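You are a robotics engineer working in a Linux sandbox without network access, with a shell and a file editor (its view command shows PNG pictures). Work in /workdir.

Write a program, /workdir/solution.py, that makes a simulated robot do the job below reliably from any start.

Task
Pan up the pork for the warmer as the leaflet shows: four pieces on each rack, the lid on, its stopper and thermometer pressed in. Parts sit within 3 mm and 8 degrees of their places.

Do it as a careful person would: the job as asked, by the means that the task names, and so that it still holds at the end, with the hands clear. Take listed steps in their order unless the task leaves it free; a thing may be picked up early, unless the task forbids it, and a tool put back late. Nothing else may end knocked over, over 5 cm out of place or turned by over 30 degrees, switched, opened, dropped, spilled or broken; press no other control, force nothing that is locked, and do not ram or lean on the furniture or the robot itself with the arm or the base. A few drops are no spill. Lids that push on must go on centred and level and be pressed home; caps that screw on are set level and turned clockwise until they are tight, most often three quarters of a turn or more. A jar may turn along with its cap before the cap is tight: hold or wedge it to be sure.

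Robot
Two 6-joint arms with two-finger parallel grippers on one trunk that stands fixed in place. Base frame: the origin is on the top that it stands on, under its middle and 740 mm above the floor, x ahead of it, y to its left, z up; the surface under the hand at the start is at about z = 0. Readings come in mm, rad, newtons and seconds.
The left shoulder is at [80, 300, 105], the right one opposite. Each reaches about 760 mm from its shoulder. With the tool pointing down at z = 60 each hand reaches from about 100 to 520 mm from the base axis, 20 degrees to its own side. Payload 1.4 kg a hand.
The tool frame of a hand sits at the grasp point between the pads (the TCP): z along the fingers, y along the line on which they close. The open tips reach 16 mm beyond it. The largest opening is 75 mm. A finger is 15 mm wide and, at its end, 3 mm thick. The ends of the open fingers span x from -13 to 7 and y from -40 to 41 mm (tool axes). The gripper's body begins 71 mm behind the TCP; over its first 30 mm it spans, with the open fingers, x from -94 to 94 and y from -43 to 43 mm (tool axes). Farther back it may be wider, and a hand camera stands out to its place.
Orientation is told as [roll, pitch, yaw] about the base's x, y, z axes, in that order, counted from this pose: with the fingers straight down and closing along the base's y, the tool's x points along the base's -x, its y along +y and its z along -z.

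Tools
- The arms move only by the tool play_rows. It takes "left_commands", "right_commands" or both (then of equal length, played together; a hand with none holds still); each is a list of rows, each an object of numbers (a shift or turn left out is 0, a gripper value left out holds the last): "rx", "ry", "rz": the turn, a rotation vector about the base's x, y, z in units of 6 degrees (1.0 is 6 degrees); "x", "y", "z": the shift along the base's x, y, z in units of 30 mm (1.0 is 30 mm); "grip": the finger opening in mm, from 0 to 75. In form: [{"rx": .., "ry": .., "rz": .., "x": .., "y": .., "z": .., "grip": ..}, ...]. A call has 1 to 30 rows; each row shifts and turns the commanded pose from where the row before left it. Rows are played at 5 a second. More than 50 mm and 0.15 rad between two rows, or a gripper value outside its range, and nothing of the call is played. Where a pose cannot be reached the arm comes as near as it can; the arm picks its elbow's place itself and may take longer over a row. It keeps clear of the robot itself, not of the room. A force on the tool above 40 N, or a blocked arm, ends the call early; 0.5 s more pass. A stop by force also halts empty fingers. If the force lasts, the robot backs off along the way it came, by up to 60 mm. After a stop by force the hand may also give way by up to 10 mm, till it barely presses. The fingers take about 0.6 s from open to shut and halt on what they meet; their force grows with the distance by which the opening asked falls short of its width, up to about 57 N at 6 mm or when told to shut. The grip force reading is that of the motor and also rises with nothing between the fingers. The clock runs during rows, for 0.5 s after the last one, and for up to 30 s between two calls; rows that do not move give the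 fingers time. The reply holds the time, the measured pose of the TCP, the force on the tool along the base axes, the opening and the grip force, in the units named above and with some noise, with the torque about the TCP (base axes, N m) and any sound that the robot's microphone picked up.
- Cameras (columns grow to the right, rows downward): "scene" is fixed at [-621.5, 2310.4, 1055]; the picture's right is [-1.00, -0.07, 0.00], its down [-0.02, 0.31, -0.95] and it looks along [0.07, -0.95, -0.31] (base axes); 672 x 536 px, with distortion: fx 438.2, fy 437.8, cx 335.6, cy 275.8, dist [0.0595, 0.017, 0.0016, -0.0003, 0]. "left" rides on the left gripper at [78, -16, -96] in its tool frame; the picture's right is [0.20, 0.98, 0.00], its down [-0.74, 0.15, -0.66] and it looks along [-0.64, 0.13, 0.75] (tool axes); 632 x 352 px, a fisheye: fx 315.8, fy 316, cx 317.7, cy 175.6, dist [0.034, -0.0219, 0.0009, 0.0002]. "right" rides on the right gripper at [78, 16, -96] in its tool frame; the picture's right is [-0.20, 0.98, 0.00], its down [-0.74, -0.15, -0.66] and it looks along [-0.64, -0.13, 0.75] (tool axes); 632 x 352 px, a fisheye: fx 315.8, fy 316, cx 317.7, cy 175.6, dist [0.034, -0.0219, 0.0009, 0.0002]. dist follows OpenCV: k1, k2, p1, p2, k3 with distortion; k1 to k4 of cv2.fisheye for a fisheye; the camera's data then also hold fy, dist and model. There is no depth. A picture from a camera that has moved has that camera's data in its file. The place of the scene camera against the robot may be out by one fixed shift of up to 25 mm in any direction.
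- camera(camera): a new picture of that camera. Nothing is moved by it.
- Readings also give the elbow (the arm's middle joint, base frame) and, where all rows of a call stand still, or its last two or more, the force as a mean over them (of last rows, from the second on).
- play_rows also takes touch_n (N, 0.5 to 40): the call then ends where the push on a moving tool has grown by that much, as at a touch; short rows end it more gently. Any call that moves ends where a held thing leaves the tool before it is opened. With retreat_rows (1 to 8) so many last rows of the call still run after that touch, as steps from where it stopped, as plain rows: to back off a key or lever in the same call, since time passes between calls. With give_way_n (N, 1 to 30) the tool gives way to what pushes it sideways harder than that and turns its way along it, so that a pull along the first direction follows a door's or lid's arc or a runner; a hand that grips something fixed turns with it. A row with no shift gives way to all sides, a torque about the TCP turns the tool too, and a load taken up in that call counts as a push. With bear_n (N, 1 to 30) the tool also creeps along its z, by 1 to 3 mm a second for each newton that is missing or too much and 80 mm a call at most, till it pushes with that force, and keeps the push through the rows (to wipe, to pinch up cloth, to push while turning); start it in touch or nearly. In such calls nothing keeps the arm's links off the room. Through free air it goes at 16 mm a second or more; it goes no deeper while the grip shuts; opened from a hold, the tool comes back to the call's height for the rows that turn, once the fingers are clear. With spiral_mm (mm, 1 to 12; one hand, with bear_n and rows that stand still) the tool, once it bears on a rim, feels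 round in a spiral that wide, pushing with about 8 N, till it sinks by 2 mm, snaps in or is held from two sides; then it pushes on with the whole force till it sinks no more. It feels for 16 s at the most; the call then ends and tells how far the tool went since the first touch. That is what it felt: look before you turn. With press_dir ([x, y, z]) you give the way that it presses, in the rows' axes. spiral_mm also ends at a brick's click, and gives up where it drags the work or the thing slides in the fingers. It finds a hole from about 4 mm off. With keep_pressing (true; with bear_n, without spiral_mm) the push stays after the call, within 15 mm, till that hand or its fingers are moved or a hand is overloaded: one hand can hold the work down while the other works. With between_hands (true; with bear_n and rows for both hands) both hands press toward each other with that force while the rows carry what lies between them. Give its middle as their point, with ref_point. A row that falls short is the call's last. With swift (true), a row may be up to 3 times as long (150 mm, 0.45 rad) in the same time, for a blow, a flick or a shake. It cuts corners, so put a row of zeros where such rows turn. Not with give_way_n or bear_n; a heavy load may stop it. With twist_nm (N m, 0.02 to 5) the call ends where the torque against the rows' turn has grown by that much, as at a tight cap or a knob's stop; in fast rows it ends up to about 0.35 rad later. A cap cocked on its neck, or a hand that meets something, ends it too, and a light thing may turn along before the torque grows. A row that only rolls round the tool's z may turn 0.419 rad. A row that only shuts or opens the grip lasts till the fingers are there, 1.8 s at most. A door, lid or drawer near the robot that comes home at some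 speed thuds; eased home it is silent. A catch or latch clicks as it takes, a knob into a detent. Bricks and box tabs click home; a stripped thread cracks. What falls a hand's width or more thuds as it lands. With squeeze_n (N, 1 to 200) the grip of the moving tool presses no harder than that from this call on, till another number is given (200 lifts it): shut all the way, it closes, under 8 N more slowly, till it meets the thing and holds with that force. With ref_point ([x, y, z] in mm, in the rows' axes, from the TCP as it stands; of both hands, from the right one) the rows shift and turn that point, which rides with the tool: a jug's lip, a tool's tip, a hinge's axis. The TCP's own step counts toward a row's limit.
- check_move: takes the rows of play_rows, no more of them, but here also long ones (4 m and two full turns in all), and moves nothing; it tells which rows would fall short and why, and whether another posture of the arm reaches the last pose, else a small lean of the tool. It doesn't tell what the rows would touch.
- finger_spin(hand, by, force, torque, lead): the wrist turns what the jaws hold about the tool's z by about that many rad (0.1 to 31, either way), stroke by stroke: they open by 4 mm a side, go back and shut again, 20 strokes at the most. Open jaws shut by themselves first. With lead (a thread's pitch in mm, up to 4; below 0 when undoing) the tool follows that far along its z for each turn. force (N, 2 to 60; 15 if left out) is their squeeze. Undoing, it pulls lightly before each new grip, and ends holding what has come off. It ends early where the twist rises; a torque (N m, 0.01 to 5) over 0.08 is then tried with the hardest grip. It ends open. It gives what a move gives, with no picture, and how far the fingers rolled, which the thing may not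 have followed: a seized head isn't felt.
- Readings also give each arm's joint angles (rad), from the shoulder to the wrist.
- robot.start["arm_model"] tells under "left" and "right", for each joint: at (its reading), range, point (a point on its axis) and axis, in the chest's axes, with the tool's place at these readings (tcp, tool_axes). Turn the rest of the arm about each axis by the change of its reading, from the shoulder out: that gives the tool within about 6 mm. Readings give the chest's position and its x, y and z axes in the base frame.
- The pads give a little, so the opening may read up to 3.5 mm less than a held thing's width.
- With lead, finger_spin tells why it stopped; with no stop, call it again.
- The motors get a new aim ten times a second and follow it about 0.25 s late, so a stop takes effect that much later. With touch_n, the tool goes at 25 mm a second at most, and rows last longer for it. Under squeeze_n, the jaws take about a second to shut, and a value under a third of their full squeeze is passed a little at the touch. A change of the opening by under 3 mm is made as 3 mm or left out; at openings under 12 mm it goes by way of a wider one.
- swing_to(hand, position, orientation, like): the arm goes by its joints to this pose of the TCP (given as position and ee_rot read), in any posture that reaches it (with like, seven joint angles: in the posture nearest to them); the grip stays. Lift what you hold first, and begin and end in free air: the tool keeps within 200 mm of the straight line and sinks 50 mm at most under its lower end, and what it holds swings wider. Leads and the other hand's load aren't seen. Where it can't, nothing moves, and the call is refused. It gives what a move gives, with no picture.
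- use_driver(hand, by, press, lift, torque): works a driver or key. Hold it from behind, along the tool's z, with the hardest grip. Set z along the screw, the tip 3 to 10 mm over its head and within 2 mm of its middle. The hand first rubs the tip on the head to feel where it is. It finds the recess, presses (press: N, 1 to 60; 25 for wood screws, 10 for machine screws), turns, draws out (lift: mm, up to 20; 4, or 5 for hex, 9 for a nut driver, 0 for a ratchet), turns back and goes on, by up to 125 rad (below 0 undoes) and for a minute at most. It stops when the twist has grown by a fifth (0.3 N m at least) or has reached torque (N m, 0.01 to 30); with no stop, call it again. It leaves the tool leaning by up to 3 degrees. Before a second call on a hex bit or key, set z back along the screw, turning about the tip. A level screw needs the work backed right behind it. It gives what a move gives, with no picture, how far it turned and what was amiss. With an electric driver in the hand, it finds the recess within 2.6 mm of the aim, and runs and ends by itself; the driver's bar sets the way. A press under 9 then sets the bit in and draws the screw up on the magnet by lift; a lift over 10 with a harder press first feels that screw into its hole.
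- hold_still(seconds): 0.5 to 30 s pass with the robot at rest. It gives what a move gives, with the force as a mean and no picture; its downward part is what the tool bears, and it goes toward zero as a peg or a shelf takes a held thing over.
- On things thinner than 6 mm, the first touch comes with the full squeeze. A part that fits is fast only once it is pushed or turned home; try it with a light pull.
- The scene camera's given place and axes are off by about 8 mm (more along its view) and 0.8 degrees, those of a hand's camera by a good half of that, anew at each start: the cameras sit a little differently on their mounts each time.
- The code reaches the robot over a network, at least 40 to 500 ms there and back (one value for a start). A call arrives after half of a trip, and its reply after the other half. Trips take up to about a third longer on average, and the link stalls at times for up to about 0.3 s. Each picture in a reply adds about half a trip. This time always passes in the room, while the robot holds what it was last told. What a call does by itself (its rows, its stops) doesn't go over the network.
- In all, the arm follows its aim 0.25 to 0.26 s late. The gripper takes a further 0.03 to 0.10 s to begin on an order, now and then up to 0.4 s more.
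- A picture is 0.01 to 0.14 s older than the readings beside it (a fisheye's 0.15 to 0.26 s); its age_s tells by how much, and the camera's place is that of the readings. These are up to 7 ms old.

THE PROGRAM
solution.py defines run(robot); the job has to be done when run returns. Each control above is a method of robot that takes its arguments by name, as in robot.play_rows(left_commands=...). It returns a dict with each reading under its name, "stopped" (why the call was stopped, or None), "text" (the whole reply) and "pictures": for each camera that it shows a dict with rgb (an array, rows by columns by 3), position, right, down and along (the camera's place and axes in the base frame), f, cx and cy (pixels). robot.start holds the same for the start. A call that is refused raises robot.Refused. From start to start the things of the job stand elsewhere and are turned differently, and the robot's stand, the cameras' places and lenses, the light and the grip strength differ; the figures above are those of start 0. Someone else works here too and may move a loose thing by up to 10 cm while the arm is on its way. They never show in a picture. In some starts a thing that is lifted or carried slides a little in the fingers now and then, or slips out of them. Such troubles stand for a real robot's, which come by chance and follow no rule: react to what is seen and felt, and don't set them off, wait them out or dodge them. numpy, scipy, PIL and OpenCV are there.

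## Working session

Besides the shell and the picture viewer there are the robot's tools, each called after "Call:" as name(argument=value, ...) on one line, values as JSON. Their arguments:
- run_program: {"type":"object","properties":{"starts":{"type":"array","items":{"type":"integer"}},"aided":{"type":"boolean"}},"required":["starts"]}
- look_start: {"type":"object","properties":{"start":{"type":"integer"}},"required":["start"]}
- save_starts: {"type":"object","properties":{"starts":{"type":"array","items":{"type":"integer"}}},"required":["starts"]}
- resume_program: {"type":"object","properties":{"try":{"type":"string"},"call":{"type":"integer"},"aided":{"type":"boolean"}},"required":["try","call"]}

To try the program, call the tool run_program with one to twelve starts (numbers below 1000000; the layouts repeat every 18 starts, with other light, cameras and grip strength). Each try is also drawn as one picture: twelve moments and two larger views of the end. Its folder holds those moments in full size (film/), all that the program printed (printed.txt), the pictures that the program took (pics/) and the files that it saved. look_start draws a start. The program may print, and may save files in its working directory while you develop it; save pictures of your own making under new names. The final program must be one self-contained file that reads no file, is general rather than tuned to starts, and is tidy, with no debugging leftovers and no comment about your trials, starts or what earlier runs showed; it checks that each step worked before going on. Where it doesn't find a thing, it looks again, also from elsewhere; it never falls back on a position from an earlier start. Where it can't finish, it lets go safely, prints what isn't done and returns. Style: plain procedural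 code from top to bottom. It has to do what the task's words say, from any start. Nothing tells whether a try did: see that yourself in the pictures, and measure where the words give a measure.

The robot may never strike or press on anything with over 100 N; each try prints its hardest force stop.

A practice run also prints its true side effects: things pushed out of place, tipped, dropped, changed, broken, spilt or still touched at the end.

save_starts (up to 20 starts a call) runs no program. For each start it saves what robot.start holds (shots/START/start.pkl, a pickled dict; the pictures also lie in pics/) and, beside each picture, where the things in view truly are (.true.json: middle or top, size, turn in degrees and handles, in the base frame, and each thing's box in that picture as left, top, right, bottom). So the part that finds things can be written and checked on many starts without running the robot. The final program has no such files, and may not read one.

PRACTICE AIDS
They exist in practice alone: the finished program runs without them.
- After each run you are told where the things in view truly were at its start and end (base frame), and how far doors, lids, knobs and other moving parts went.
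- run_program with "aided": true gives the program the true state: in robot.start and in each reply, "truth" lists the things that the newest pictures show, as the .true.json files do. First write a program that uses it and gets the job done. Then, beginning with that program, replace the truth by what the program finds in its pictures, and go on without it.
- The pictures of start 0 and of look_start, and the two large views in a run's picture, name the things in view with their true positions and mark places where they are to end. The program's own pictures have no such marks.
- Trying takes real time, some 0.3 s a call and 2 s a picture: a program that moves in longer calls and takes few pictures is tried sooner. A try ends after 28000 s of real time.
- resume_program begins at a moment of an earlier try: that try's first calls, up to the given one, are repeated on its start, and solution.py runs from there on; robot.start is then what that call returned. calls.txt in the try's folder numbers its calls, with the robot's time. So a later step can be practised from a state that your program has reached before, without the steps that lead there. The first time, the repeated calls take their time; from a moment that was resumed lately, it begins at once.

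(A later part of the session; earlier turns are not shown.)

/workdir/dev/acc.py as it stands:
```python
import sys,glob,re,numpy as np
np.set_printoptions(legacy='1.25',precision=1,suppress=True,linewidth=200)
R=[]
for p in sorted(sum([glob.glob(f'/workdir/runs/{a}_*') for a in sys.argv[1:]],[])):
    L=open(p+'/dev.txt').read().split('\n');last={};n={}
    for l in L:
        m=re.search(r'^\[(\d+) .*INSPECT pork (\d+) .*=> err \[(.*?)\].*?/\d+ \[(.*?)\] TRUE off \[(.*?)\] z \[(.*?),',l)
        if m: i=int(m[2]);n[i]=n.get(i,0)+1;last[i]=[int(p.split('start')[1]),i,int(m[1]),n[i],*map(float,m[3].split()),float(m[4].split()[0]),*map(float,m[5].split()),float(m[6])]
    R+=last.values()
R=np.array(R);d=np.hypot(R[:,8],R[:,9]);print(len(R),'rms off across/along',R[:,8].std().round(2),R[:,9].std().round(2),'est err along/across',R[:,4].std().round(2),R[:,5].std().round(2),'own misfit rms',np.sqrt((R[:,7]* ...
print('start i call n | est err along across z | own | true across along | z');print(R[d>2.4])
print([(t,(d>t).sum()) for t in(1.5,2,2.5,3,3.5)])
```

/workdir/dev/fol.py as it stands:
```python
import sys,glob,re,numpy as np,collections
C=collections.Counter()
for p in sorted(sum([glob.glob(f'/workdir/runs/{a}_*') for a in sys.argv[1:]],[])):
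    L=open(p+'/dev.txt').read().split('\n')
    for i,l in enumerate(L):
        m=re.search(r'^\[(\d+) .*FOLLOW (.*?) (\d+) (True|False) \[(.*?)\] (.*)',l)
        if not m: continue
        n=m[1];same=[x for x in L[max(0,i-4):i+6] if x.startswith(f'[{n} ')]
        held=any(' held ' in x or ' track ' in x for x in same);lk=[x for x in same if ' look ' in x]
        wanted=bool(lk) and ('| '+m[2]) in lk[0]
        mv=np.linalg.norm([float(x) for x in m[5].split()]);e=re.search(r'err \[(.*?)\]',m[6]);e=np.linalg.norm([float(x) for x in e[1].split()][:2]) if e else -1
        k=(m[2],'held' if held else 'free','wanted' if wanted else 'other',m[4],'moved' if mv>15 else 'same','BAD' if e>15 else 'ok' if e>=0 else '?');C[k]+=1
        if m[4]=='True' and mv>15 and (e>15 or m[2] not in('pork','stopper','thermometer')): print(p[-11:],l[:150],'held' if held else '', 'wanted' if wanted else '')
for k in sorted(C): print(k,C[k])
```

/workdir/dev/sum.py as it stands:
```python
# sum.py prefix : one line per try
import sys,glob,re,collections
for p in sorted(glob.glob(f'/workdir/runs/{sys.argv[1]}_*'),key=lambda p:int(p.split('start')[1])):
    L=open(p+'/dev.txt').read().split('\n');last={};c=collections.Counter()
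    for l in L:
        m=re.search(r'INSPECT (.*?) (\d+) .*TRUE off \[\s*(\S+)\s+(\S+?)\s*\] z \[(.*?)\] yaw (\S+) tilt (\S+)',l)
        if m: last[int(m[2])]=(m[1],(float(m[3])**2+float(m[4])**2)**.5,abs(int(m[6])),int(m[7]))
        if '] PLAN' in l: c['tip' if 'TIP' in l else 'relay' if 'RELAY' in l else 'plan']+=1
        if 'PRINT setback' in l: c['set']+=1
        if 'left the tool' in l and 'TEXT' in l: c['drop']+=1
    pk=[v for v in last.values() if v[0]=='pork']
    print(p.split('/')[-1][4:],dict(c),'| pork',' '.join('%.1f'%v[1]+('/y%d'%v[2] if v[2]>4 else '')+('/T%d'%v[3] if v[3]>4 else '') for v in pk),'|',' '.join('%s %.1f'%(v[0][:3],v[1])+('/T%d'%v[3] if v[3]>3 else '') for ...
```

Call:
run_program(starts=[74,75,76,77,80,83,88,89,90,91,97,99], aided=true)

```text
start 74: the program ran to its end; ended at 1405 s after 838 calls; force stops 0; side effects: none; picture: runs/025_start74/film.png
truly, at the start (base frame, mm): small roaster pan middle [231.0, 231.0, 30.0], turned -89.0 degrees; low pan rack middle [161.0, 592.0, 21.0], turned 101.0 degrees; tall pan rack middle [356.0, 559.0, 47.0], turned -86.0 degrees; pork piece middle [226.0, 16.0, 38.0], turned 3.0 degrees; pork piece middle [121.0, -15.0, 20.0], turned -97.0 degrees; pork piece middle [364.0, -295.0, 20.0], turned -31.0 degrees; pork piece middle [193.0, -193.0, 38.0], turned -33.0 degrees; pork piece middle [362.0, 15.0, 38.0], turned -3.0 degrees; pork piece middle [573.0, -45.0, 20.0], turned 138.0 degrees; pork piece middle [361.0, -137.0, 38.0], turned 0.0 degrees; pork piece middle [361.0, -213.0, 38.0], turned 3.0 degrees; domed pan lid middle [542.0, 223.0, 57.0], turned -17.0 degrees; vent stopper middle [516.0, 34.0, 15.0], turned 171.0 degrees; pan thermometer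 middle [569.0, -146.0, 19.0], turned 153.0 degrees; cooling grate middle [293.0, -98.0, 9.0], turned -90.0 degrees; leaflet middle [587.0, 615.0, 133.0], turned -87.0 degrees
truly, at the end (base frame, mm): small roaster pan middle [231.0, 230.0, 30.0], turned -89.0 degrees; domed pan lid middle [229.0, 229.0, 112.0], turned -89.0 degrees; vent stopper middle [228.0, 302.0, 140.0], turned -107.0 degrees; pan thermometer middle [231.0, 155.0, 131.0], turned -77.0 degrees

start 75: the program ran to its end; ended at 1281 s after 764 calls; force stops 0; side effects: none; picture: runs/025_start75/film.png
truly, at the start (base frame, mm): small roaster pan middle [335.0, 254.0, 30.0], turned -91.0 degrees; low pan rack middle [180.0, 555.0, 21.0], turned -176.0 degrees; tall pan rack middle [432.0, 616.0, 47.0], turned -91.0 degrees; pork piece middle [304.0, -1.0, 38.0], turned -45.0 degrees; pork piece middle [255.0, -124.0, 38.0], turned 53.0 degrees; pork piece middle [268.0, -290.0, 20.0], turned 174.0 degrees; pork piece middle [274.0, -214.0, 38.0], turned -2.0 degrees; pork piece middle [409.0, -304.0, 20.0], turned -9.0 degrees; pork piece middle [410.0, -138.0, 38.0], turned 0.0 degrees; pork piece middle [534.0, -223.0, 20.0], turned 132.0 degrees; domed pan lid middle [549.0, 248.0, 57.0], turned -86.0 degrees; vent stopper middle [411.0, 36.0, 33.0], turned -29.0 degrees; pan thermometer middle [719.0, -25.0, 19.0], turned -122.0 degrees; cooling grate middle [342.0, -100.0, 9.0], turned -90.0 degrees; leaflet middle [663.0, 645.0, 133.0], turned -91.0 degrees
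truly, at the end (base frame, mm): small roaster pan middle [335.0, 254.0, 30.0], turned -91.0 degrees; domed pan lid middle [335.0, 254.0, 112.0], turned -91.0 degrees; pan thermometer middle [334.0, 180.0, 131.0], turned 144.0 degrees

start 76: the program ran to its end; ended at 1375 s after 758 calls; force stops 0; side effects: none; picture: runs/025_start76/film.png
truly, at the start (base frame, mm): small roaster pan middle [318.0, 266.0, 30.0], turned -92.0 degrees; low pan rack middle [205.0, 690.0, 21.0], turned -110.0 degrees; tall pan rack middle [432.0, 593.0, 47.0], turned -82.0 degrees; pork piece middle [256.0, 10.0, 38.0], turned 9.0 degrees; pork piece middle [264.0, -65.0, 38.0], turned 2.0 degrees; pork piece middle [253.0, -211.0, 38.0], turned -179.0 degrees; pork piece middle [391.0, 25.0, 38.0], turned 3.0 degrees; pork piece middle [399.0, -51.0, 38.0], turned 10.0 degrees; pork piece middle [419.0, -156.0, 38.0], turned 151.0 degrees; pork piece middle [385.0, -306.0, 20.0], turned -8.0 degrees; domed pan lid middle [534.0, 250.0, 57.0], turned -93.0 degrees; vent stopper middle [612.0, 28.0, 15.0], turned -97.0 degrees; pan thermometer middle [660.0, -154.0, 19.0], turned -102.0 degrees; cooling grate middle [335.0, -96.0, 9.0], turned -84.0 degrees; leaflet middle [661.0, 640.0, 133.0], turned -90.0 degrees
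truly, at the end (base frame, mm): small roaster pan middle [318.0, 266.0, 30.0], turned -92.0 degrees; domed pan lid middle [319.0, 265.0, 112.0], turned -92.0 degrees; vent stopper middle [321.0, 338.0, 140.0], turned -89.0 degrees; pan thermometer middle [317.0, 191.0, 131.0], turned -73.0 degrees

start 77: the program ran to its end; ended at 1034 s after 651 calls; force stops 0; side effects: none; picture: runs/025_start77/film.png
truly, at the start (base frame, mm): small roaster pan middle [317.0, 250.0, 30.0], turned -90.0 degrees; low pan rack middle [105.0, 583.0, 21.0], turned -137.0 degrees; tall pan rack middle [425.0, 565.0, 47.0], turned -88.0 degrees; pork piece middle [181.0, 221.0, 20.0], turned -94.0 degrees; pork piece middle [179.0, -59.0, 30.0], turned 9.0 degrees; pork piece middle [185.0, -155.0, 29.0], turned -132.0 degrees; pork piece middle [250.0, -289.0, 20.0], turned 176.0 degrees; pork piece middle [394.0, 19.0, 38.0], turned -113.0 degrees; pork piece middle [448.0, -157.0, 38.0], turned 103.0 degrees; pork piece middle [275.0, 37.0, 38.0], turned 175.0 degrees; pork piece middle [538.0, -198.0, 20.0], turned -87.0 degrees; domed pan lid middle [542.0, 253.0, 57.0], turned -90.0 degrees; vent stopper middle [379.0, -218.0, 33.0], turned 10.0 degrees; pan thermometer middle [544.0, 45.0, 19.0], turned -158.0 degrees; cooling grate middle [342.0, -100.0, 9.0], turned -90.0 degrees; leaflet middle [660.0, 642.0, 133.0], turned -88.0 degrees
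truly, at the end (base frame, mm): small roaster pan middle [317.0, 250.0, 30.0], turned -90.0 degrees; domed pan lid middle [319.0, 249.0, 112.0], turned -90.0 degrees; pan thermometer middle [319.0, 176.0, 131.0], turned -159.0 degrees

start 80: the program ran to its end; ended at 1350 s after 707 calls; force stops 0; side effects: none; picture: runs/025_start80/film.png
truly, at the start (base frame, mm): small roaster pan middle [294.0, 256.0, 30.0], turned -90.0 degrees; low pan rack middle [164.0, 559.0, 21.0], turned 23.0 degrees; tall pan rack middle [429.0, 578.0, 47.0], turned -92.0 degrees; pork piece middle [274.0, 14.0, 38.0], turned 3.0 degrees; pork piece middle [169.0, -97.0, 20.0], turned -67.0 degrees; pork piece middle [274.0, -138.0, 38.0], turned 2.0 degrees; pork piece middle [262.0, -281.0, 20.0], turned 178.0 degrees; pork piece middle [610.0, 9.0, 20.0], turned 72.0 degrees; pork piece middle [444.0, -63.0, 38.0], turned 58.0 degrees; pork piece middle [436.0, -309.0, 20.0], turned 93.0 degrees; pork piece middle [420.0, -164.0, 38.0], turned -177.0 degrees; domed pan lid middle [587.0, 206.0, 57.0], turned -9.0 degrees; vent stopper middle [597.0, -90.0, 15.0], turned 36.0 degrees; pan thermometer middle [573.0, -183.0, 19.0], turned -170.0 degrees; cooling grate middle [342.0, -100.0, 9.0], turned -90.0 degrees; leaflet middle [642.0, 607.0, 133.0], turned -95.0 degrees
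truly, at the end (base frame, mm): small roaster pan middle [294.0, 256.0, 30.0], turned -90.0 degrees; domed pan lid middle [296.0, 258.0, 112.0], turned -90.0 degrees; vent stopper middle [296.0, 332.0, 140.0], turned 177.0 degrees; pan thermometer middle [296.0, 185.0, 131.0], turned -80.0 degrees

start 83: the program ran to its end; ended at 1344 s after 640 calls; force stops 0; side effects: none; picture: runs/025_start83/film.png
truly, at the start (base frame, mm): small roaster pan middle [175.0, -4.0, 30.0], turned 96.0 degrees; low pan rack middle [227.0, 361.0, 21.0], turned -82.0 degrees; tall pan rack middle [446.0, 297.0, 47.0], turned -84.0 degrees; pork piece middle [285.0, -607.0, 20.0], turned -32.0 degrees; pork piece middle [194.0, -258.0, 32.0], turned 10.0 degrees; pork piece middle [600.0, -453.0, 20.0], turned -122.0 degrees; pork piece middle [274.0, -514.0, 38.0], turned -2.0 degrees; pork piece middle [410.0, -286.0, 38.0], turned -3.0 degrees; pork piece middle [257.0, -371.0, 38.0], turned 177.0 degrees; pork piece middle [453.0, -161.0, 20.0], turned -126.0 degrees; pork piece middle [456.0, -587.0, 29.0], turned -89.0 degrees; domed pan lid middle [637.0, -63.0, 57.0], turned 77.0 degrees; vent stopper middle [359.0, -217.0, 15.0], turned -55.0 degrees; pan thermometer middle [605.0, -285.0, 19.0], turned 43.0 degrees; cooling grate middle [342.0, -400.0, 9.0], turned -90.0 degrees; leaflet middle [655.0, 344.0, 133.0], turned -90.0 degrees
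truly, at the end (base frame, mm): small roaster pan middle [175.0, -4.0, 30.0], turned 96.0 degrees; domed pan lid middle [173.0, -2.0, 112.0], turned 96.0 degrees; vent stopper middle [181.0, -75.0, 140.0], turned -98.0 degrees; pan thermometer middle [166.0, 71.0, 131.0], turned 97.0 degrees; cooling grate middle [342.0, -400.0, 9.0], turned -90.0 degrees

start 88: the program ran to its end; ended at 1169 s after 736 calls; force stops 0; side effects: none; picture: runs/025_start88/film.png
truly, at the start (base frame, mm): small roaster pan middle [287.0, 252.0, 30.0], turned -89.0 degrees; low pan rack middle [186.0, 634.0, 21.0], turned 88.0 degrees; tall pan rack middle [430.0, 612.0, 47.0], turned -86.0 degrees; pork piece middle [120.0, -76.0, 20.0], turned -68.0 degrees; pork piece middle [216.0, -90.0, 38.0], turned -121.0 degrees; pork piece middle [487.0, -204.0, 20.0], turned 135.0 degrees; pork piece middle [219.0, -190.0, 38.0], turned 12.0 degrees; pork piece middle [352.0, 15.0, 38.0], turned 2.0 degrees; pork piece middle [359.0, -61.0, 38.0], turned 9.0 degrees; pork piece middle [395.0, -235.0, 38.0], turned -96.0 degrees; pork piece middle [260.0, -304.0, 22.0], turned 14.0 degrees; domed pan lid middle [594.0, 246.0, 57.0], turned 155.0 degrees; vent stopper middle [634.0, -79.0, 15.0], turned 127.0 degrees; pan thermometer middle [618.0, 14.0, 19.0], turned 59.0 degrees; cooling grate middle [295.0, -105.0, 9.0], turned -85.0 degrees; leaflet middle [640.0, 629.0, 133.0], turned -88.0 degrees
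truly, at the end (base frame, mm): small roaster pan middle [287.0, 252.0, 30.0], turned -89.0 degrees; domed pan lid middle [287.0, 251.0, 112.0], turned 91.0 degrees; vent stopper middle [289.0, 178.0, 140.0], turned -162.0 degrees; pan thermometer middle [286.0, 325.0, 131.0], turned 71.0 degrees

start 89: the program ran to its end; ended at 1305 s after 811 calls; force stops 1, the hardest at 40 N; side effects: none; picture: runs/025_start89/film.png
truly, at the start (base frame, mm): small roaster pan middle [217.0, 78.0, 30.0], turned -97.0 degrees; low pan rack middle [164.0, 488.0, 21.0], turned 158.0 degrees; tall pan rack middle [437.0, 385.0, 47.0], turned -90.0 degrees; pork piece middle [321.0, -173.0, 38.0], turned -160.0 degrees; pork piece middle [180.0, -301.0, 20.0], turned 89.0 degrees; pork piece middle [287.0, -291.0, 38.0], turned 150.0 degrees; pork piece middle [243.0, -475.0, 31.0], turned 112.0 degrees; pork piece middle [553.0, -340.0, 20.0], turned 3.0 degrees; pork piece middle [410.0, -262.0, 38.0], turned 4.0 degrees; pork piece middle [410.0, -338.0, 38.0], turned 0.0 degrees; pork piece middle [407.0, -510.0, 20.0], turned 142.0 degrees; domed pan lid middle [569.0, 34.0, 57.0], turned -93.0 degrees; pan thermometer middle [673.0, -174.0, 19.0], turned -171.0 degrees; leaflet middle [637.0, 427.0, 133.0], turned -88.0 degrees; cooling grate middle [342.0, -300.0, 9.0], turned -90.0 degrees
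truly, at the end (base frame, mm): small roaster pan middle [217.0, 78.0, 30.0], turned -97.0 degrees; pork piece middle [230.0, 181.0, 85.0], turned -6.0 degrees; domed pan lid middle [218.0, 76.0, 112.0], turned -96.0 degrees; vent stopper middle [226.0, 149.0, 140.0], turned -30.0 degrees; pan thermometer middle [210.0, 3.0, 131.0], turned -58.0 degrees; cooling grate middle [357.0, -294.0, 9.0], turned -90.0 degrees

start 90: the program ran to its end; ended at 1256 s after 833 calls; force stops 0; side effects: none; picture: runs/025_start90/film.png
truly, at the start (base frame, mm): small roaster pan middle [322.0, 311.0, 30.0], turned 178.0 degrees; low pan rack middle [93.0, 589.0, 21.0], turned 66.0 degrees; tall pan rack middle [427.0, 593.0, 47.0], turned -95.0 degrees; pork piece middle [273.0, 111.0, 20.0], turned 32.0 degrees; pork piece middle [232.0, -60.0, 38.0], turned 20.0 degrees; pork piece middle [328.0, -310.0, 20.0], turned 170.0 degrees; pork piece middle [406.0, -16.0, 38.0], turned 124.0 degrees; pork piece middle [630.0, -56.0, 20.0], turned 136.0 degrees; pork piece middle [469.0, -287.0, 29.0], turned -88.0 degrees; pork piece middle [219.0, -235.0, 38.0], turned -117.0 degrees; pork piece middle [535.0, -161.0, 20.0], turned -12.0 degrees; domed pan lid middle [635.0, 196.0, 57.0], turned 81.0 degrees; vent stopper middle [394.0, -203.0, 33.0], turned 7.0 degrees; pan thermometer middle [537.0, -70.0, 23.0], turned -90.0 degrees; cooling grate middle [342.0, -100.0, 9.0], turned -90.0 degrees; leaflet middle [648.0, 627.0, 133.0], turned -87.0 degrees
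truly, at the end (base frame, mm): small roaster pan middle [322.0, 311.0, 30.0], turned 178.0 degrees; domed pan lid middle [320.0, 309.0, 112.0], turned 178.0 degrees; vent stopper middle [394.0, 307.0, 140.0], turned 56.0 degrees; pan thermometer middle [247.0, 311.0, 131.0], turned -40.0 degrees

start 91: the program ran to its end; ended at 1298 s after 758 calls; force stops 0; side effects: none; picture: runs/025_start91/film.png
truly, at the start (base frame, mm): small roaster pan middle [317.0, 250.0, 30.0], turned -90.0 degrees; low pan rack middle [176.0, 571.0, 21.0], turned 155.0 degrees; tall pan rack middle [437.0, 587.0, 47.0], turned -88.0 degrees; pork piece middle [274.0, -62.0, 38.0], turned -4.0 degrees; pork piece middle [401.0, -198.0, 38.0], turned -146.0 degrees; pork piece middle [231.0, -313.0, 22.0], turned -23.0 degrees; pork piece middle [385.0, 43.0, 38.0], turned -17.0 degrees; pork piece middle [634.0, 5.0, 20.0], turned -145.0 degrees; pork piece middle [397.0, -99.0, 38.0], turned 9.0 degrees; pork piece middle [359.0, -311.0, 20.0], turned -96.0 degrees; domed pan lid middle [596.0, 309.0, 57.0], turned -179.0 degrees; vent stopper middle [507.0, -172.0, 15.0], turned -7.0 degrees; pan thermometer middle [572.0, 112.0, 19.0], turned 47.0 degrees; cooling grate middle [342.0, -100.0, 9.0], turned -90.0 degrees; leaflet middle [631.0, 645.0, 133.0], turned -91.0 degrees
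truly, at the end (base frame, mm): small roaster pan middle [317.0, 250.0, 30.0], turned -90.0 degrees; domed pan lid middle [316.0, 250.0, 112.0], turned 90.0 degrees; pan thermometer middle [316.0, 324.0, 131.0], turned 76.0 degrees

start 97: the program ran to its end; ended at 1282 s after 771 calls; force stops 0; side effects: none; picture: runs/025_start97/film.png
truly, at the start (base frame, mm): small roaster pan middle [328.0, 248.0, 30.0], turned -90.0 degrees; low pan rack middle [150.0, 534.0, 21.0], turned -24.0 degrees; tall pan rack middle [462.0, 580.0, 47.0], turned 85.0 degrees; pork piece middle [233.0, -293.0, 20.0], turned 174.0 degrees; pork piece middle [573.0, -158.0, 20.0], turned -176.0 degrees; pork piece middle [274.0, -214.0, 38.0], turned -2.0 degrees; pork piece middle [525.0, 64.0, 22.0], turned 1.0 degrees; pork piece middle [410.0, -62.0, 38.0], turned 4.0 degrees; pork piece middle [237.0, -109.0, 38.0], turned -138.0 degrees; pork piece middle [459.0, -186.0, 38.0], turned 51.0 degrees; domed pan lid middle [613.0, 174.0, 57.0], turned 1.0 degrees; vent stopper middle [588.0, -56.0, 15.0], turned -167.0 degrees; pan thermometer middle [327.0, -293.0, 19.0], turned -173.0 degrees; cooling grate middle [342.0, -100.0, 9.0], turned -90.0 degrees; leaflet middle [661.0, 640.0, 133.0], turned -90.0 degrees
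truly, at the end (base frame, mm): small roaster pan middle [328.0, 248.0, 30.0], turned -90.0 degrees; domed pan lid middle [330.0, 250.0, 112.0], turned 90.0 degrees; vent stopper middle [330.0, 176.0, 140.0], turned -117.0 degrees; pan thermometer middle [330.0, 323.0, 131.0], turned -153.0 degrees

start 99: the program ran to its end; ended at 1301 s after 656 calls; force stops 0; side effects: none; picture: runs/025_start99/film.png
truly, at the start (base frame, mm): small roaster pan middle [199.0, 43.0, 30.0], turned 88.0 degrees; low pan rack middle [189.0, 378.0, 21.0], turned -91.0 degrees; tall pan rack middle [466.0, 420.0, 47.0], turned -84.0 degrees; pork piece middle [256.0, -197.0, 38.0], turned -10.0 degrees; pork piece middle [227.0, -321.0, 38.0], turned -10.0 degrees; pork piece middle [555.0, -407.0, 20.0], turned 35.0 degrees; pork piece middle [191.0, -505.0, 22.0], turned 171.0 degrees; pork piece middle [368.0, -72.0, 20.0], turned 66.0 degrees; pork piece middle [370.0, -302.0, 38.0], turned -9.0 degrees; pork piece middle [353.0, -376.0, 38.0], turned -13.0 degrees; pork piece middle [335.0, -450.0, 38.0], turned -10.0 degrees; domed pan lid middle [614.0, 27.0, 57.0], turned -178.0 degrees; vent stopper middle [418.0, 113.0, 15.0], turned 156.0 degrees; pan thermometer middle [555.0, -314.0, 19.0], turned 123.0 degrees; cooling grate middle [295.0, -324.0, 9.0], turned -103.0 degrees; leaflet middle [668.0, 446.0, 133.0], turned -90.0 degrees
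truly, at the end (base frame, mm): small roaster pan middle [199.0, 43.0, 30.0], turned 88.0 degrees; domed pan lid middle [199.0, 43.0, 112.0], turned 88.0 degrees; vent stopper middle [197.0, -31.0, 140.0], turned 44.0 degrees; pan thermometer middle [201.0, 116.0, 131.0], turned -109.0 degrees; cooling grate middle [295.0, -324.0, 9.0], turned -103.0 degrees
```

```bash
cd /workdir; python3 dev/sum.py 025; python3 dev/acc.py 025; python3 dev/fol.py 025 2>&1 | tail -40
```

```text
start74 {'plan': 24, 'relay': 3, 'set': 4} | pork 1.1 1.0 0.2 1.2 0.9 1.6 0.3 1.1 | low 1.0 tal 0.0 lid 2.2 sto 0.9 the 0.5 | 838 1404s]  1722 s, cpu 247 s
start75 {'plan': 18, 'relay': 4} | pork 1.0 1.2 1.1 1.7 1.2 0.9 1.3 1.6 | low 1.0 tal 1.0 lid 0.0 sto 0.6 the 0.5 | 764 1281s]  1531 s, cpu 165 s
start76 {'plan': 22, 'relay': 2, 'set': 1} | pork 0.7 0.3 1.5 1.7 0.5 1.7 1.0 0.5 | low 1.0 tal 1.4 lid 1.4 sto 0.5 the 0.5 | 758 1374s]  1537 s, cpu 148 s
start77 {'plan': 18, 'relay': 2} | pork 1.0 1.1 1.0 1.6 0.3 0.6 1.2 1.3 | low 0.0 tal 1.0 lid 2.2 sto 0.5 the 0.7 | 651 1034s]  1312 s, cpu 134 s
start80 {'plan': 16, 'relay': 5} | pork 0.1 0.9 1.3 0.4 0.9 0.1 1.1 1.0 | low 0.0 tal 1.0 lid 2.8 sto 0.5 the 0.9 | 707 1350s]  1624 s, cpu 176 s
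start83 {'plan': 16, 'relay': 3, 'set': 1} | pork 1.2 1.1 1.3 0.2 0.3 0.9 0.2 0.2 | low 0.0 tal 1.4 lid 2.8 sto 0.9 the 0.3 | 640 1343s]  1509 s, cpu 137 s
start88 {'plan': 16, 'relay': 4, 'tip': 3} | pork 0.8 0.6 0.8 0.6 2.0 1.8 1.2 0.3 | low 0.0 tal 1.0 lid 1.0 sto 0.9 the 0.9 | 736 1168s]  1380 s, cpu 139 s
start89 {'plan': 19, 'relay': 9, 'set': 6} | pork 0.1 0.4 1.5 1.3 0.3 0.2 0.3 0.8 | low 2.0 tal 1.0 lid 2.2 sto 0.8 the 0.4 | 811 1305s]  1555 s, cpu 166 s
start90 {'plan': 24, 'relay': 5, 'drop': 1, 'set': 1} | pork 1.2 2.1 1.1 1.1 0.7 0.7 0.6 0.3 | low 2.0 tal 1.4 lid 2.8 sto 0.6 the 0.7 | 833 1256s]  1584 s, cpu 150 s
start91 {'plan': 19, 'relay': 3, 'tip': 2} | pork 1.0 0.7 1.2 0.9 0.1 0.5 0.5 0.2 | low 0.0 tal 1.4 lid 1.0 sto 0.9 the 0.6 | 758 1298s]  1575 s, cpu 158 s
start97 {'plan': 16, 'relay': 6, 'tip': 2} | pork 0.7 1.1 0.1 0.0 1.0 1.4 0.8 0.7 | low 0.0 tal 0.0 lid 2.8 sto 1.7 the 0.6 | 771 1282s]  1636 s, cpu 254 s
start99 {'plan': 16, 'tip': 3, 'relay': 1} | pork 0.6 1.6 1.4 1.3 1.2 1.3 1.8 1.3 | low 1.0 tal 1.0 lid 0.0 sto 0.5 the 0.5 | 656 1300s]  1494 s, cpu 142 s
96 rms off across/along 0.67 0.79 est err along/across 1.06 1.18 own misfit rms 0.91 inspections 1.6041666666666667
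start i call n | est err along across z | own | true across along | z
[]
[(1.5, 12), (2, 1), (2.5, 0), (3, 0), (3.5, 0)]
('lid', 'free', 'other', 'False', 'same', 'ok') 2
('lid', 'free', 'wanted', 'False', 'same', 'ok') 1
('pork', 'free', 'wanted', 'False', 'same', 'ok') 15
('pork', 'free', 'wanted', 'True', 'moved', 'ok') 1
('pork', 'free', 'wanted', 'True', 'same', 'ok') 1
('thermometer', 'free', 'wanted', 'False', 'same', 'ok') 1
('thermometer', 'free', 'wanted', 'True', 'moved', 'ok') 1
```

```bash
cd /workdir; cat dev/lid3.py; cat dev/f.sh; cat dev/sum.py; python3 dev/lid3.py 025 024; for s in runs/025_*; do echo == $s; grep -E "PRINT setback|TEXT.*(force|blocked|thud|left the)|RECOVER" $s/dev.txt | cut -c1-220; done
```

```text
from lib import *
import sys,glob
np.set_printoptions(precision=1,suppress=True,linewidth=220)
for p in sorted(sum([glob.glob(f'/workdir/runs/{a}_*') for a in sys.argv[1:]],[])):
    pan=None;out=[]
    for n,name,a,d in entries(p):
        T={u['name']:u for u in d.get('truth',[])} if name=='camera' else {}
        if 'small roaster pan' in T and 'domed pan lid' in T and T['domed pan lid']['foot_top_z'][0] in (54,55,56,57,58,59,60):
            u,v=T['domed pan lid'],T['small roaster pan'];r=(turn(2,-v['yaw']*DEG)[:3,:3]@(np.array(u['centre'])-v['centre']))[:2]
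            s='%d:(%.1f,%.1f,z%d,y%d)'%(n,*r,u['foot_top_z'][0],(u['yaw']-v['yaw']+90)%180-90)
            if not out or out[-1].split(':')[1]!=s.split(':')[1]: out.append(s)
    print(p[-11:],' '.join(out))
#!/bin/bash
# f.sh run lo hi [width]
awk -v a=$2 -v b=$3 '{n=substr($1,2)+0; if(n>=a&&n<=b)print}' /workdir/runs/$1/dev.txt | cut -c1-${4:-200}
# sum.py prefix : one line per try
import sys,glob,re,collections
for p in sorted(glob.glob(f'/workdir/runs/{sys.argv[1]}_*'),key=lambda p:int(p.split('start')[1])):
    L=open(p+'/dev.txt').read().split('\n');last={};c=collections.Counter()
    for l in L:
        m=re.search(r'INSPECT (.*?) (\d+) .*TRUE off \[\s*(\S+)\s+(\S+?)\s*\] z \[(.*?)\] yaw (\S+) tilt (\S+)',l)
        if m: last[int(m[2])]=(m[1],(float(m[3])**2+float(m[4])**2)**.5,abs(int(m[6])),int(m[7]))
        if '] PLAN' in l: c['tip' if 'TIP' in l else 'relay' if 'RELAY' in l else 'plan']+=1
        if 'PRINT setback' in l: c['set']+=1
        if 'left the tool' in l and 'TEXT' in l: c['drop']+=1
    pk=[v for v in last.values() if v[0]=='pork']
    print(p.split('/')[-1][4:],dict(c),'| pork',' '.join('%.1f'%v[1]+('/y%d'%v[2] if v[2]>4 else '')+('/T%d'%v[3] if v[3]>4 else '') for v in pk),'|',' '.join('%s %.1f'%(v[0][:3],v[1])+('/T%d'%v[3] if v[3]>3 else '') for v in last.values() if v[0]!='pork'),'|',[l for l in L if 'END' in l][-1:][0][1:].replace('END real','') if any('END' in l for l in L) else 'no end')
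024_start66 807:(0.2,-1.0,z55,y1) 842:(-0.2,1.0,z55,y1)
024_start67 466:(1.0,-1.0,z55,y0) 547:(2.0,-0.0,z55,y0)
024_start68 538:(2.0,2.0,z55,y0)
024_start69 624:(1.0,-1.0,z55,y0) 704:(1.0,-0.0,z55,y0)
024_start70 756:(1.0,-0.0,z55,y0) 794:(2.0,1.0,z55,y0)
024_start71 638:(-0.9,-1.1,z55,y0) 679:(-2.0,-0.2,z55,y0)
024_start72 635:(-1.1,2.0,z55,y1) 731:(-0.1,3.0,z55,y0)
024_start73 
024_start78 815:(0.0,0.0,z55,y1) 931:(2.4,1.5,z55,y0)
024_start79 959:(-3.0,1.0,z55,y0) 995:(-2.0,1.0,z55,y0) 1042:(-1.0,2.0,z55,y0) 1059:(-1.0,1.0,z55,y0)
024_start81 1070:(-1.0,-0.0,z55,y1) 1107:(0.0,0.0,z55,y1)
024_start82 733:(-0.9,1.1,z55,y0) 767:(-0.9,2.0,z55,y0)
025_start74 740:(1.0,-1.0,z55,y0) 795:(1.0,-2.0,z55,y0)
025_start75 650:(0.0,0.0,z55,y0)
025_start76 635:(0.9,2.0,z55,y0) 702:(1.0,1.0,z55,y0)
025_start77 566:(-1.0,0.0,z55,y0) 644:(1.0,2.0,z55,y0)
025_start80 589:(-3.0,1.0,z55,y1) 660:(-3.0,0.0,z55,y1) 699:(-2.0,2.0,z55,y0)
025_start83 555:(3.1,0.7,z55,y0) 594:(2.2,1.8,z55,y0)
025_start88 646:(1.0,-0.0,z55,y0)
025_start89 728:(0.0,0.0,z55,y0) 804:(1.9,1.2,z55,y1)
025_start90 755:(0.9,2.0,z55,y0) 791:(1.9,2.1,z55,y0)
025_start91 671:(-1.0,-1.0,z55,y0) 708:(-0.0,-1.0,z55,y0)
025_start97 677:(-2.0,1.0,z55,y0) 716:(-2.0,2.0,z55,y0)
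025_start99 569:(-1.0,-0.0,z55,y0) 604:(0.0,0.0,z55,y0)
== runs/025_start74
[266 472s] PRINT setback: the pork meets something above its place
[278 487s] PRINT setback: the pork meets something above its place
[433 738s] PRINT setback: the right arm fell short of its goal
[759 1264s] PRINT setback: the fingers did not get round the stopper
[759 1264s] RECOVER <run_path>.Setback: the fingers did not get round the stopper
== runs/025_start75
== runs/025_start76
[461 839s] PRINT setback: the fingers did not get round the pork
[461 839s] RECOVER <run_path>.Setback: the fingers did not get round the pork
== runs/025_start77
== runs/025_start80
== runs/025_start83
[345 718s] PRINT setback: the fingers did not get round the pork
[345 718s] RECOVER <run_path>.Setback: the fingers did not get round the pork
== runs/025_start88
== runs/025_start89
[476 757s] PRINT setback: the fingers did not get round the pork
[476 757s] RECOVER <run_path>.Setback: the fingers did not get round the pork
[491 784s] PRINT setback: the fingers did not get round the pork
[491 784s] RECOVER <run_path>.Setback: the fingers did not get round the pork
[504 809s]   TEXT stopped in row 3 (right hand): the force on the tool passed its limit at 40 N (the readings are from after the stop); the commanded pose is now the measured one | ['stops so far: 1, the hardest at 40 N'
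[504 809s] PRINT setback: the right arm was stopped: stopped in row 3 (right hand): the force on the tool passed its limit at 40 N (the readings are from after the stop); the commanded pose is now the measured one
[504 809s] RECOVER <run_path>.Setback: the right arm was stopped: stopped in row 3 (right hand): the force on the tool passed its limit at 40 N (the readings are from after the stop); the commanded pose is now the measur
[519 834s] PRINT setback: the fingers did not get round the pork
[519 834s] RECOVER <run_path>.Setback: the fingers did not get round the pork
[535 864s] PRINT setback: the fingers did not get round the pork
[535 864s] RECOVER <run_path>.Setback: the fingers did not get round the pork
[546 885s]   TEXT stopped in row 7 (right hand): the force on the tool changed by as much as was asked; the commanded pose now lies on the row's line, as far along as the tool got | ['stops so far: 1, the hardest at 40 N
[546 885s] PRINT setback: the right arm was stopped: stopped in row 7 (right hand): the force on the tool changed by as much as was asked; the commanded pose now lies on the row's line, as far along as the tool got
[546 885s] RECOVER <run_path>.Setback: the right arm was stopped: stopped in row 7 (right hand): the force on the tool changed by as much as was asked; the commanded pose now lies on the row's line, as far along as the t
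== runs/025_start90
[391 565s]   TEXT stopped in row 6 (left hand): the held thing left the tool; the commanded pose is now the measured one | [] [[-1.2, 0.2, -0.9]]
[391 565s] PRINT setback: the left arm was stopped: stopped in row 6 (left hand): the held thing left the tool; the commanded pose is now the measured one
[391 565s] RECOVER <run_path>.Setback: the left arm was stopped: stopped in row 6 (left hand): the held thing left the tool; the commanded pose is now the measured one
== runs/025_start91
== runs/025_start97
[712 1142s]   TEXT stopped in row 3 (right hand): the arm was blocked; the commanded pose is now the measured one | ['heard: snap', 'stops so far: 1'] [[1.6, 1.8, -0.7]]
== runs/025_start99
```

```bash
cd /workdir; for s in runs/025_* runs/024_*; do echo -n "${s:5} "; grep -E "INSPECT lid.*TRUE" $s/dev.txt | sed 's/.*=> //' | sed 's/err.*tilt [0-9]*\/[0-9]* //' | sed 's/ z \[.*\] yaw/ yaw/' | tr '\n' ';'; echo; done; dev/f.sh 025_start89 455 575 210
```

```text
025_start74 [2.  0.1 0.4] TRUE off [-1.  1.] yaw 0 tilt 0;[2.2 0.5 0.4] TRUE off [-1.  2.] yaw 0 tilt 0;[2.6 0.1 0.4] TRUE off [-1.  2.] yaw 0 tilt 0;
025_start75 [2.4 0.7 0.9] TRUE off [0. 0.] yaw 0 tilt 0;[1.8 0.5 0.8] TRUE off [0. 0.] yaw 0 tilt 0;[2.6 0.1 0.7] TRUE off [0. 0.] yaw 0 tilt 0;
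025_start76 [2.1 0.1 2. ] TRUE off [-0.9 -2. ] yaw 0 tilt 0;[1.1 0.4 1.4] TRUE off [-0.9 -2. ] yaw -0 tilt 0;[1.7 0.1 1.1] TRUE off [-1. -1.] yaw -0 tilt 0;[1.3 0.1 1.2] TRUE off [-1. -1.] yaw 0 tilt 0;
025_start77 [1.7 0.  1.3] TRUE off [1. 0.] yaw 0 tilt 0;[2.7 0.7 0.9] TRUE off [1. 0.] yaw 0 tilt 0;[0.5 0.1 0.8] TRUE off [-1. -2.] yaw -0 tilt 0;
025_start80 [2.  1.2 0.9] TRUE off [ 3. -1.] yaw 1 tilt 0;[1.7 0.5 0.8] TRUE off [ 3. -0.] yaw 1 tilt 0;[2.  0.3 0.7] TRUE off [ 2. -2.] yaw -0 tilt 0;
025_start83 [2.7 0.2 0.2] TRUE off [3.1 0.7] yaw 0 tilt 0;[4.3 1.  0.2] TRUE off [2.2 1.8] yaw 0 tilt 0;[3.6 1.3 0.2] TRUE off [2.2 1.8] yaw 1 tilt 0;
025_start88 [2.5 0.3 0.9] TRUE off [-1.  0.] yaw 1 tilt 0;[0.6 0.1 1. ] TRUE off [-1.  0.] yaw 1 tilt 0;[0.3 0.  0.8] TRUE off [-1.  0.] yaw -0 tilt 0;
025_start89 [1.  0.2 0.8] TRUE off [0. 0.] yaw -0 tilt 0;[2.  0.8 0.6] TRUE off [0. 0.] yaw -0 tilt 0;[1.6 0.8 0.6] TRUE off [-1.9 -1.2] yaw 1 tilt 0;
025_start90 [1.4 0.  0.3] TRUE off [0.9 2. ] yaw 0 tilt 0;[2.  0.4 0.3] TRUE off [1.9 2.1] yaw 0 tilt 0;[2.1 0.2 0.2] TRUE off [1.9 2.1] yaw 0 tilt 0;
025_start91 [2.2 0.6 1. ] TRUE off [1. 1.] yaw -0 tilt 0;[1.4 0.7 0.5] TRUE off [0. 1.] yaw -0 tilt 0;[1.7 0.5 0.7] TRUE off [0. 1.] yaw -0 tilt 0;
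025_start97 [1.3 0.7 0.6] TRUE off [ 2. -1.] yaw 0 tilt 0;[1.6 0.8 0.6] TRUE off [ 2. -2.] yaw 0 tilt 0;[2.5 0.4 0.5] TRUE off [ 2. -2.] yaw 0 tilt 0;
025_start99 [1.1 1.5 0.3] TRUE off [-1. -0.] yaw -0 tilt 0;[1.7 0.  0.6] TRUE off [0. 0.] yaw -0 tilt 0;[1.  0.3 0.7] TRUE off [0. 0.] yaw -0 tilt 0;
024_start66 [1.8 0.4 0.8] TRUE off [ 0.2 -1. ] yaw 0 tilt 0;[1.9 0.4 1. ] TRUE off [-0.2  1. ] yaw 1 tilt 0;[2.1 0.3 0.7] TRUE off [-0.2  1. ] yaw 1 tilt 0;
024_start67 [1.8 0.5 1. ] TRUE off [-1.  1.] yaw -0 tilt 0;[3.  0.3 1. ] TRUE off [-1.  1.] yaw -0 tilt 0;[3.5 0.  0.9] TRUE off [-2.  0.] yaw -0 tilt 0;
024_start68 [1.  0.6 1. ] TRUE off [-2. -2.] yaw 0 tilt 0;[1.6 0.2 0.5] TRUE off [-2. -2.] yaw -0 tilt 0;[2.1 0.3 0.4] TRUE off [-2. -2.] yaw -0 tilt 0;
024_start69 [0.9 0.6 1. ] TRUE off [-1.  1.] yaw 0 tilt 0;[2.  0.6 1. ] TRUE off [-1.  2.] yaw 0 tilt 0;[2.1 0.5 1.1] TRUE off [-1.  1.] yaw 0 tilt 0;
024_start70 [1.4 0.8 1.5] TRUE off [-1.  0.] yaw 0 tilt 0;[2.  0.8 1.3] TRUE off [-2. -1.] yaw 0 tilt 0;[1.7 0.4 1.2] TRUE off [-2. -1.] yaw 0 tilt 0;
024_start71 [1.2 0.2 1.1] TRUE off [0.9 1.1] yaw -0 tilt 0;[1.8 0.2 0.6] TRUE off [2.  0.2] yaw -0 tilt 0;[2.3 0.1 0.5] TRUE off [2.  0.2] yaw -1 tilt 0;[2.2 0.3 0.5] TRUE off [2.  0.2] yaw -1 tilt 0;
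024_start72 [1.3 0.4 0.2] TRUE off [-1.1  2. ] yaw 1 tilt 0;[1.1 1.  0.3] TRUE off [-1.1  2. ] yaw 1 tilt 0;[1.4 0.6 0.1] TRUE off [-0.1  3. ] yaw 0 tilt 0;
024_start73 
024_start78 [2.4 0.2 1.2] TRUE off [0. 0.] yaw 1 tilt 0;[1.5 0.1 0.7] TRUE off [0. 0.] yaw 1 tilt 0;[1.  0.1 0.5] TRUE off [-2.4 -1.5] yaw -1 tilt 0;
024_start79 [0.8 2.4 0.5] TRUE off [ 3. -1.] yaw 0 tilt 0;[1.4 1.  0.6] TRUE off [ 2. -1.] yaw 0 tilt 0;[1.6 0.6 0.7] TRUE off [ 1. -2.] yaw 0 tilt 0;[1.8 0.2 0.7] TRUE off [ 1. -1.] yaw -0 tilt 0;
024_start81 [0.5 0.4 0.8] TRUE off [-1. -0.] yaw 1 tilt 0;[1.2 0.1 0.7] TRUE off [0. 0.] yaw 1 tilt 0;[1.3 0.  0.5] TRUE off [0. 0.] yaw 1 tilt 0;
024_start82 [0.2 1.1 0.4] TRUE off [-1.  1.] yaw 1 tilt 0;[2.4 0.5 0.5] TRUE off [-0.9  2. ] yaw 1 tilt 0;[2.6 0.4 0.6] TRUE off [-0.9  2. ] yaw 1 tilt 0;
[457 720s]   settle 6  [-0.7 -1.   2.3] [ 0.3 -0.4  0.1] 0.2 deg [-0.2, 0.3, -2.2]
[459 723s]   settle 1  [-0.7  0.9  1. ] [ 0.3  0.2 -0.2] 0.2 deg [-0.4, -0.6, -1.7]
[460 724s]   grip (56,) 56.0 0.1
[463 727s]   look tal:0.4/0.85/1 pan:0.3/0.80/0 | pork True err [ 0.9 -1.3 -0.2] yaw -0.6 tilt 0/0
[463 727s] PLACED pork [0.6 0.1 0.2] TRUE off [ 0.3 -0.3] z [65.0, 105.0] yaw 1 tilt 0
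[466 736s]   look gra:0.5/0.87/2 sto:1.0/0.93/1 hol:0.8/0.76/17 | pork True err [-2.6  0.3 -0.9] yaw -0.5 tilt 0/0
[466 736s]   MEASURE [-37.  -2. 229.] [100   0   0   0   0   0   0   0]
[468 738s]   look gra:0.6/0.84/2 sto:0.5/0.76/3 hol:0.9/0.69/15 | pork True err [-1.  -0.8 -0.9] yaw -0.5 tilt 0/0
[468 738s]   MEASURE [ 34.  -0. 211.] [100   0   0   0   0   0   0   0]
[468 738s]   SHAPE 12 [100   0   0   0   0   0   0   0] true 0
[468 738s] INSPECT pork 12 err [-2.6  0.3 -0.9] yaw -0.5 tilt 0/0 => err [-0.5 -0.3  0. ] yaw -0.5 tilt 0/0
[468 738s] PLAN right pork 12 [ 177. -299.    0.] -> [383. -58.   0.] RELAY cost 7.8 lean 40 tilt 0 true 0 cpu 102
[470 748s]   look gra:0.7/0.82/1 sto:1.0/0.91/1 hol:0.9/0.68/18 | pork True err [-0.5 -0.4 -0. ] yaw -0.5 tilt 0/0
[476 757s]   settle 4 BLOCKED [1.  5.4 6.2] [2.  3.4 4.9] 0.8 deg [-3.3, 6.0, 12.2]
[476 757s] PRINT setback: the fingers did not get round the pork
[476 757s] RECOVER <run_path>.Setback: the fingers did not get round the pork
[477 758s]   grip (50,) 49.7 0.0
[481 763s]   look gra:0.5/0.85/4 sto:1.0/0.91/3 hol:0.3/0.75/3 | pork True err [-0.6 -0.4 -0. ] yaw -0.5 tilt 0/0
[481 763s]   MEASURE [ 37.   2. 224.] [100   0   0   0   0   0   0   0]
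[483 765s]   look gra:0.6/0.82/2 sto:0.6/0.97/0 hol:0.2/0.87/1 | pork True err [-1.4 -0.6 -0. ] yaw -0.5 tilt 0/0
[483 765s]   MEASURE [-47.   3. 234.] [100   0   0   0   0   0   0   0]
[483 765s]   SHAPE 12 [100   0   0   0   0   0   0   0] true 0
[483 765s] INSPECT pork 12 err [-0.5 -0.4 -0. ] yaw -0.5 tilt 0/0 => err [-1.8 -0.8  0. ] yaw -0.5 tilt 0/0
[483 765s] PLAN right pork 12 [ 178. -300.    0.] -> [352. -14.   0.] RELAY cost 9.4 lean 40 tilt 0 true 0 cpu 107
[485 776s]   look gra:0.4/0.86/1 | pork True err [-1.9 -0.8 -0. ] yaw -0.5 tilt 0/0
[491 784s]   settle 4 BLOCKED [ 1.5 -3.3  6.2] [ 1.7 -2.3  5.5] 0.9 deg [-2.9, -3.9, 11.9]
[491 784s] PRINT setback: the fingers did not get round the pork
[491 784s] RECOVER <run_path>.Setback: the fingers did not get round the pork
[492 785s]   grip (50,) 50.0 0.0
[496 791s]   look gra:0.5/0.84/6 hol:1.0/0.68/18 | pork True err [-1.7 -0.9 -0. ] yaw -0.5 tilt 0/0
[496 791s]   MEASURE [-37.   1. 205.] [100   0   0   0   0   0   0   0]
[498 793s]   look gra:0.3/0.77/1 | pork True err [-1.5 -0.9 -0. ] yaw -0.5 tilt 0/0
[498 793s]   MEASURE [ 32.  -1. 202.] [100   0   0   0   0   0   0   0]
[498 793s]   SHAPE 12 [100   0   0   0   0   0   0   0] true 0
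[498 793s] INSPECT pork 12 err [-1.9 -0.8 -0. ] yaw -0.5 tilt 0/0 => err [-1.4 -0.6  0. ] yaw -0.5 tilt 0/0
[498 793s] PLAN right pork 12 [ 178. -300.    0.] -> [379. -31.   0.] RELAY cost 8.4 lean 40 tilt 0 true 0 cpu 112
[500 803s]   look gra:0.7/0.85/3 sto:1.0/0.89/1 hol:1.0/0.64/18 | pork True err [-1.5 -0.6  0. ] yaw -0.5 tilt 0/0
[504 809s]   TEXT stopped in row 3 (right hand): the force on the tool passed its limit at 40 N (the readings are from after the stop); the commanded pose is now the measured one | ['stops so far: 1, the hardes
[504 809s] PRINT setback: the right arm was stopped: stopped in row 3 (right hand): the force on the tool passed its limit at 40 N (the readings are from after the stop); the commanded pose is now the measured 
[504 809s] RECOVER <run_path>.Setback: the right arm was stopped: stopped in row 3 (right hand): the force on the tool passed its limit at 40 N (the readings are from after the stop); the commanded pose is now 
[505 810s]   grip (50,) 50.0 0.1
[509 816s]   look gra:0.6/0.82/2 hol:1.0/0.65/18 | pork True err [-1.6 -0.7  0. ] yaw -0.5 tilt 0/0
[509 816s]   MEASURE [ 38.   7. 254.] [100   0   0   0   0   0   0   0]
[511 818s]   look gra:0.5/0.85/2 sto:1.0/0.89/1 hol:0.9/0.72/17 | pork True err [-1.  -0.8  0. ] yaw -0.5 tilt 0/0
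[511 818s]   MEASURE [-36.   2. 218.] [100   0   0   0   0   0   0   0]
[511 818s]   SHAPE 12 [100   0   0   0   0   0   0   0] true 0
[511 818s] INSPECT pork 12 err [-1.5 -0.6  0. ] yaw -0.5 tilt 0/0 => err [-1.6 -0.8  0. ] yaw -0.5 tilt 0/0
[511 818s] PLAN right pork 12 [ 178. -300.    0.] -> [367. -38.   0.] RELAY cost 9.1 lean 40 tilt 0 true 0 cpu 118
[513 825s]   look gra:0.7/0.83/1 sto:0.9/0.85/2 hol:0.9/0.63/18 | pork True err [-1.6 -0.8 -0. ] yaw -0.5 tilt 0/0
[519 834s]   settle 4 BLOCKED [1.5 7.9 5.4] [4.8 3.5 4.4] 1.7 deg [-3.5, 4.8, 14.5]
[519 834s] PRINT setback: the fingers did not get round the pork
[519 834s] RECOVER <run_path>.Setback: the fingers did not get round the pork
[520 835s]   grip (50,) 50.0 0.1
[524 840s]   look gra:0.5/0.79/11 sto:1.0/0.89/5 | pork True err [-0.7  1.1  0. ] yaw -0.6 tilt 0/0
[524 840s]   MEASURE [-30.   2. 216.] [100   0   0   0   0   0   0   0]
[526 842s]   look gra:0.5/0.92/10 sto:1.0/0.86/2 hol:0.9/0.66/23 | pork True err [-3.1 -0.   0. ] yaw -0.6 tilt 0/0
[526 842s]   MEASURE [ 28.  -5. 200.] [100   0   0   0   0   0   0   0]
[526 842s]   SHAPE 12 [100   0   0   0   0   0   0   0] true 0
[526 842s] INSPECT pork 12 err [-1.6 -0.8 -0. ] yaw -0.5 tilt 0/0 => err [-3.2 -0.   0. ] yaw -0.6 tilt 0/0
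[526 842s] PLAN right pork 12 [ 179. -303.    0.] -> [354. -71.   0.] RELAY cost 9.9 lean 40 tilt 0 true 0 cpu 123
[529 855s]   look gra:0.4/0.82/3 | pork True err [-3.1 -0.2 -0. ] yaw -0.6 tilt 0/0
[535 864s]   settle 4 BLOCKED [ 1.4 -5.1  7.3] [ 2.4 -2.1  3.1] 2.2 deg [-5.1, -5.0, 14.7]
[535 864s] PRINT setback: the fingers did not get round the pork
[535 864s] RECOVER <run_path>.Setback: the fingers did not get round the pork
[536 865s]   grip (50,) 49.7 0.1
[540 871s]   look gra!:0.6/0.85/33 sto:1.0/0.93/1 hol:0.3/0.53/1 | pork True err [-3.2 -0.2 -0. ] yaw -0.6 tilt 0/0
[540 871s]   MEASURE [-47.  -1. 240.] [100   0   0   0   0   0   0   0]
[542 873s]   look gra:0.5/0.86/27 hol:0.9/0.66/24 | pork True err [-1.4 -1.   0. ] yaw -0.6 tilt 0/0
[542 873s]   MEASURE [ 37.   4. 209.] [100   0   0   0   0   0   0   0]
[542 873s]   SHAPE 12 [100   0   0   0   0   0   0   0] true 0
[542 873s] INSPECT pork 12 err [-3.1 -0.2 -0. ] yaw -0.6 tilt 0/0 => err [-0.8 -0.3  0. ] yaw -0.6 tilt 0/0
[542 873s] PLAN right pork 12 [ 179. -300.    0.] -> [374.  16.   0.] RELAY cost 9.1 lean 51 tilt 10 true 0 cpu 129
[544 881s]   look gra:0.5/0.88/14 hol:0.5/0.72/9 | pork True err [-1.  -0.6 -0. ] yaw -0.5 tilt 0/0
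[546 885s]   TEXT stopped in row 7 (right hand): the force on the tool changed by as much as was asked; the commanded pose now lies on the row's line, as far along as the tool got | ['stops so far: 1, the harde
[546 885s] PRINT setback: the right arm was stopped: stopped in row 7 (right hand): the force on the tool changed by as much as was asked; the commanded pose now lies on the row's line, as far along as the tool
[546 885s] RECOVER <run_path>.Setback: the right arm was stopped: stopped in row 7 (right hand): the force on the tool changed by as much as was asked; the commanded pose now lies on the row's line, as far alon
[547 886s]   grip (50,) 50.0 0.0
[549 889s]   TEXT None | ['right hand out of reach, approached as far as the arm can: row 5 (row 5: joint 4 at its end (1 is at the shoulder); short by 5.0 mm and 0.0 rad)', 'stops so far: 1, the hardest at 40 
[551 891s]   look gra!:0.5/0.61/63 hol!:1.0/0.54/45 | pork True err [-4.1  3.3 -0. ] yaw -1.5 tilt 0/0
[551 891s]   MEASURE [-48.  -2. 209.] [100   0   0   0   0   0   0   0]
[553 893s]   look gra!:0.5/0.56/46 hol!:0.6/0.53/30 | pork True err [-0.6  0.5 -0. ] yaw -1.5 tilt 0/0
[553 893s]   MEASURE [ 33.   5. 216.] [100   0   0   0   0   0   0   0]
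[553 893s]   SHAPE 12 [100   0   0   0   0   0   0   0] true 0
[553 893s] INSPECT pork 12 err [-1.  -0.6 -0. ] yaw -0.5 tilt 0/0 => err [-0.6 -0.1  0. ] yaw -1.5 tilt 0/0
[553 893s] PLAN right pork 12 [ 183. -297.    0.] -> [383.  12.   0.] RELAY cost 8.0 lean 22 tilt 10 true 0 cpu 132
[555 900s]   look gra!:0.6/0.82/74 hol:0.7/0.65/17 | pork True err [-0.6 -0.1  0. ] yaw -1.5 tilt 0/0
[558 906s]   settle 1  [-0.7  2.7 -1.1] [-0.5 -0.6 -0.7] 0.3 deg [-0.4, -0.7, -1.2]
[559 906s]   grip (0, 25) 42.0 20.2
[559 906s]   PINCH 42.0 [100   0   0   0   0   0   0   0] [100   0   0   0   0   0   0   0]
[560 906s]   mottle True 335 err [-0.5 -2.   0. ] yaw -1.7 tilt 0/0
[564 917s]   track True [ 0. -0.] 0 err [ 2.8 -1.8 -2.4] yaw -1.9 tilt 1/0
[564 917s]   look gra!:0.3/0.07/9 lid:0.5/0.59/6 pan:0.2/0.51/2 | None
[565 918s]   settle 1  [ 2.  -2.4  0.7] [ 0.7 -1.  -1.3] 0.4 deg [1.0, 0.0, -1.0]
[567 920s]   track True [ 0. -0.] 0 err [ 2.5 -1.8 -2.9] yaw -2.2 tilt 0/1
[567 920s]   look gra!:0.2/0.10/9 lid:0.3/0.67/1 pan:0.2/0.40/2 | None
[569 922s]   settle 2  [ 0.7 -0.5  4.1] [-0.   0.2 -0.8] 0.3 deg [-0.5, -0.9, -1.3]
[572 926s]   settle 2  [0.2 0.2 4.1] [-0.5  0.3 -0.4] 0.1 deg [0.1, 0.3, 0.1]
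[573 928s]   grip (50,) 50.0 0.0
```

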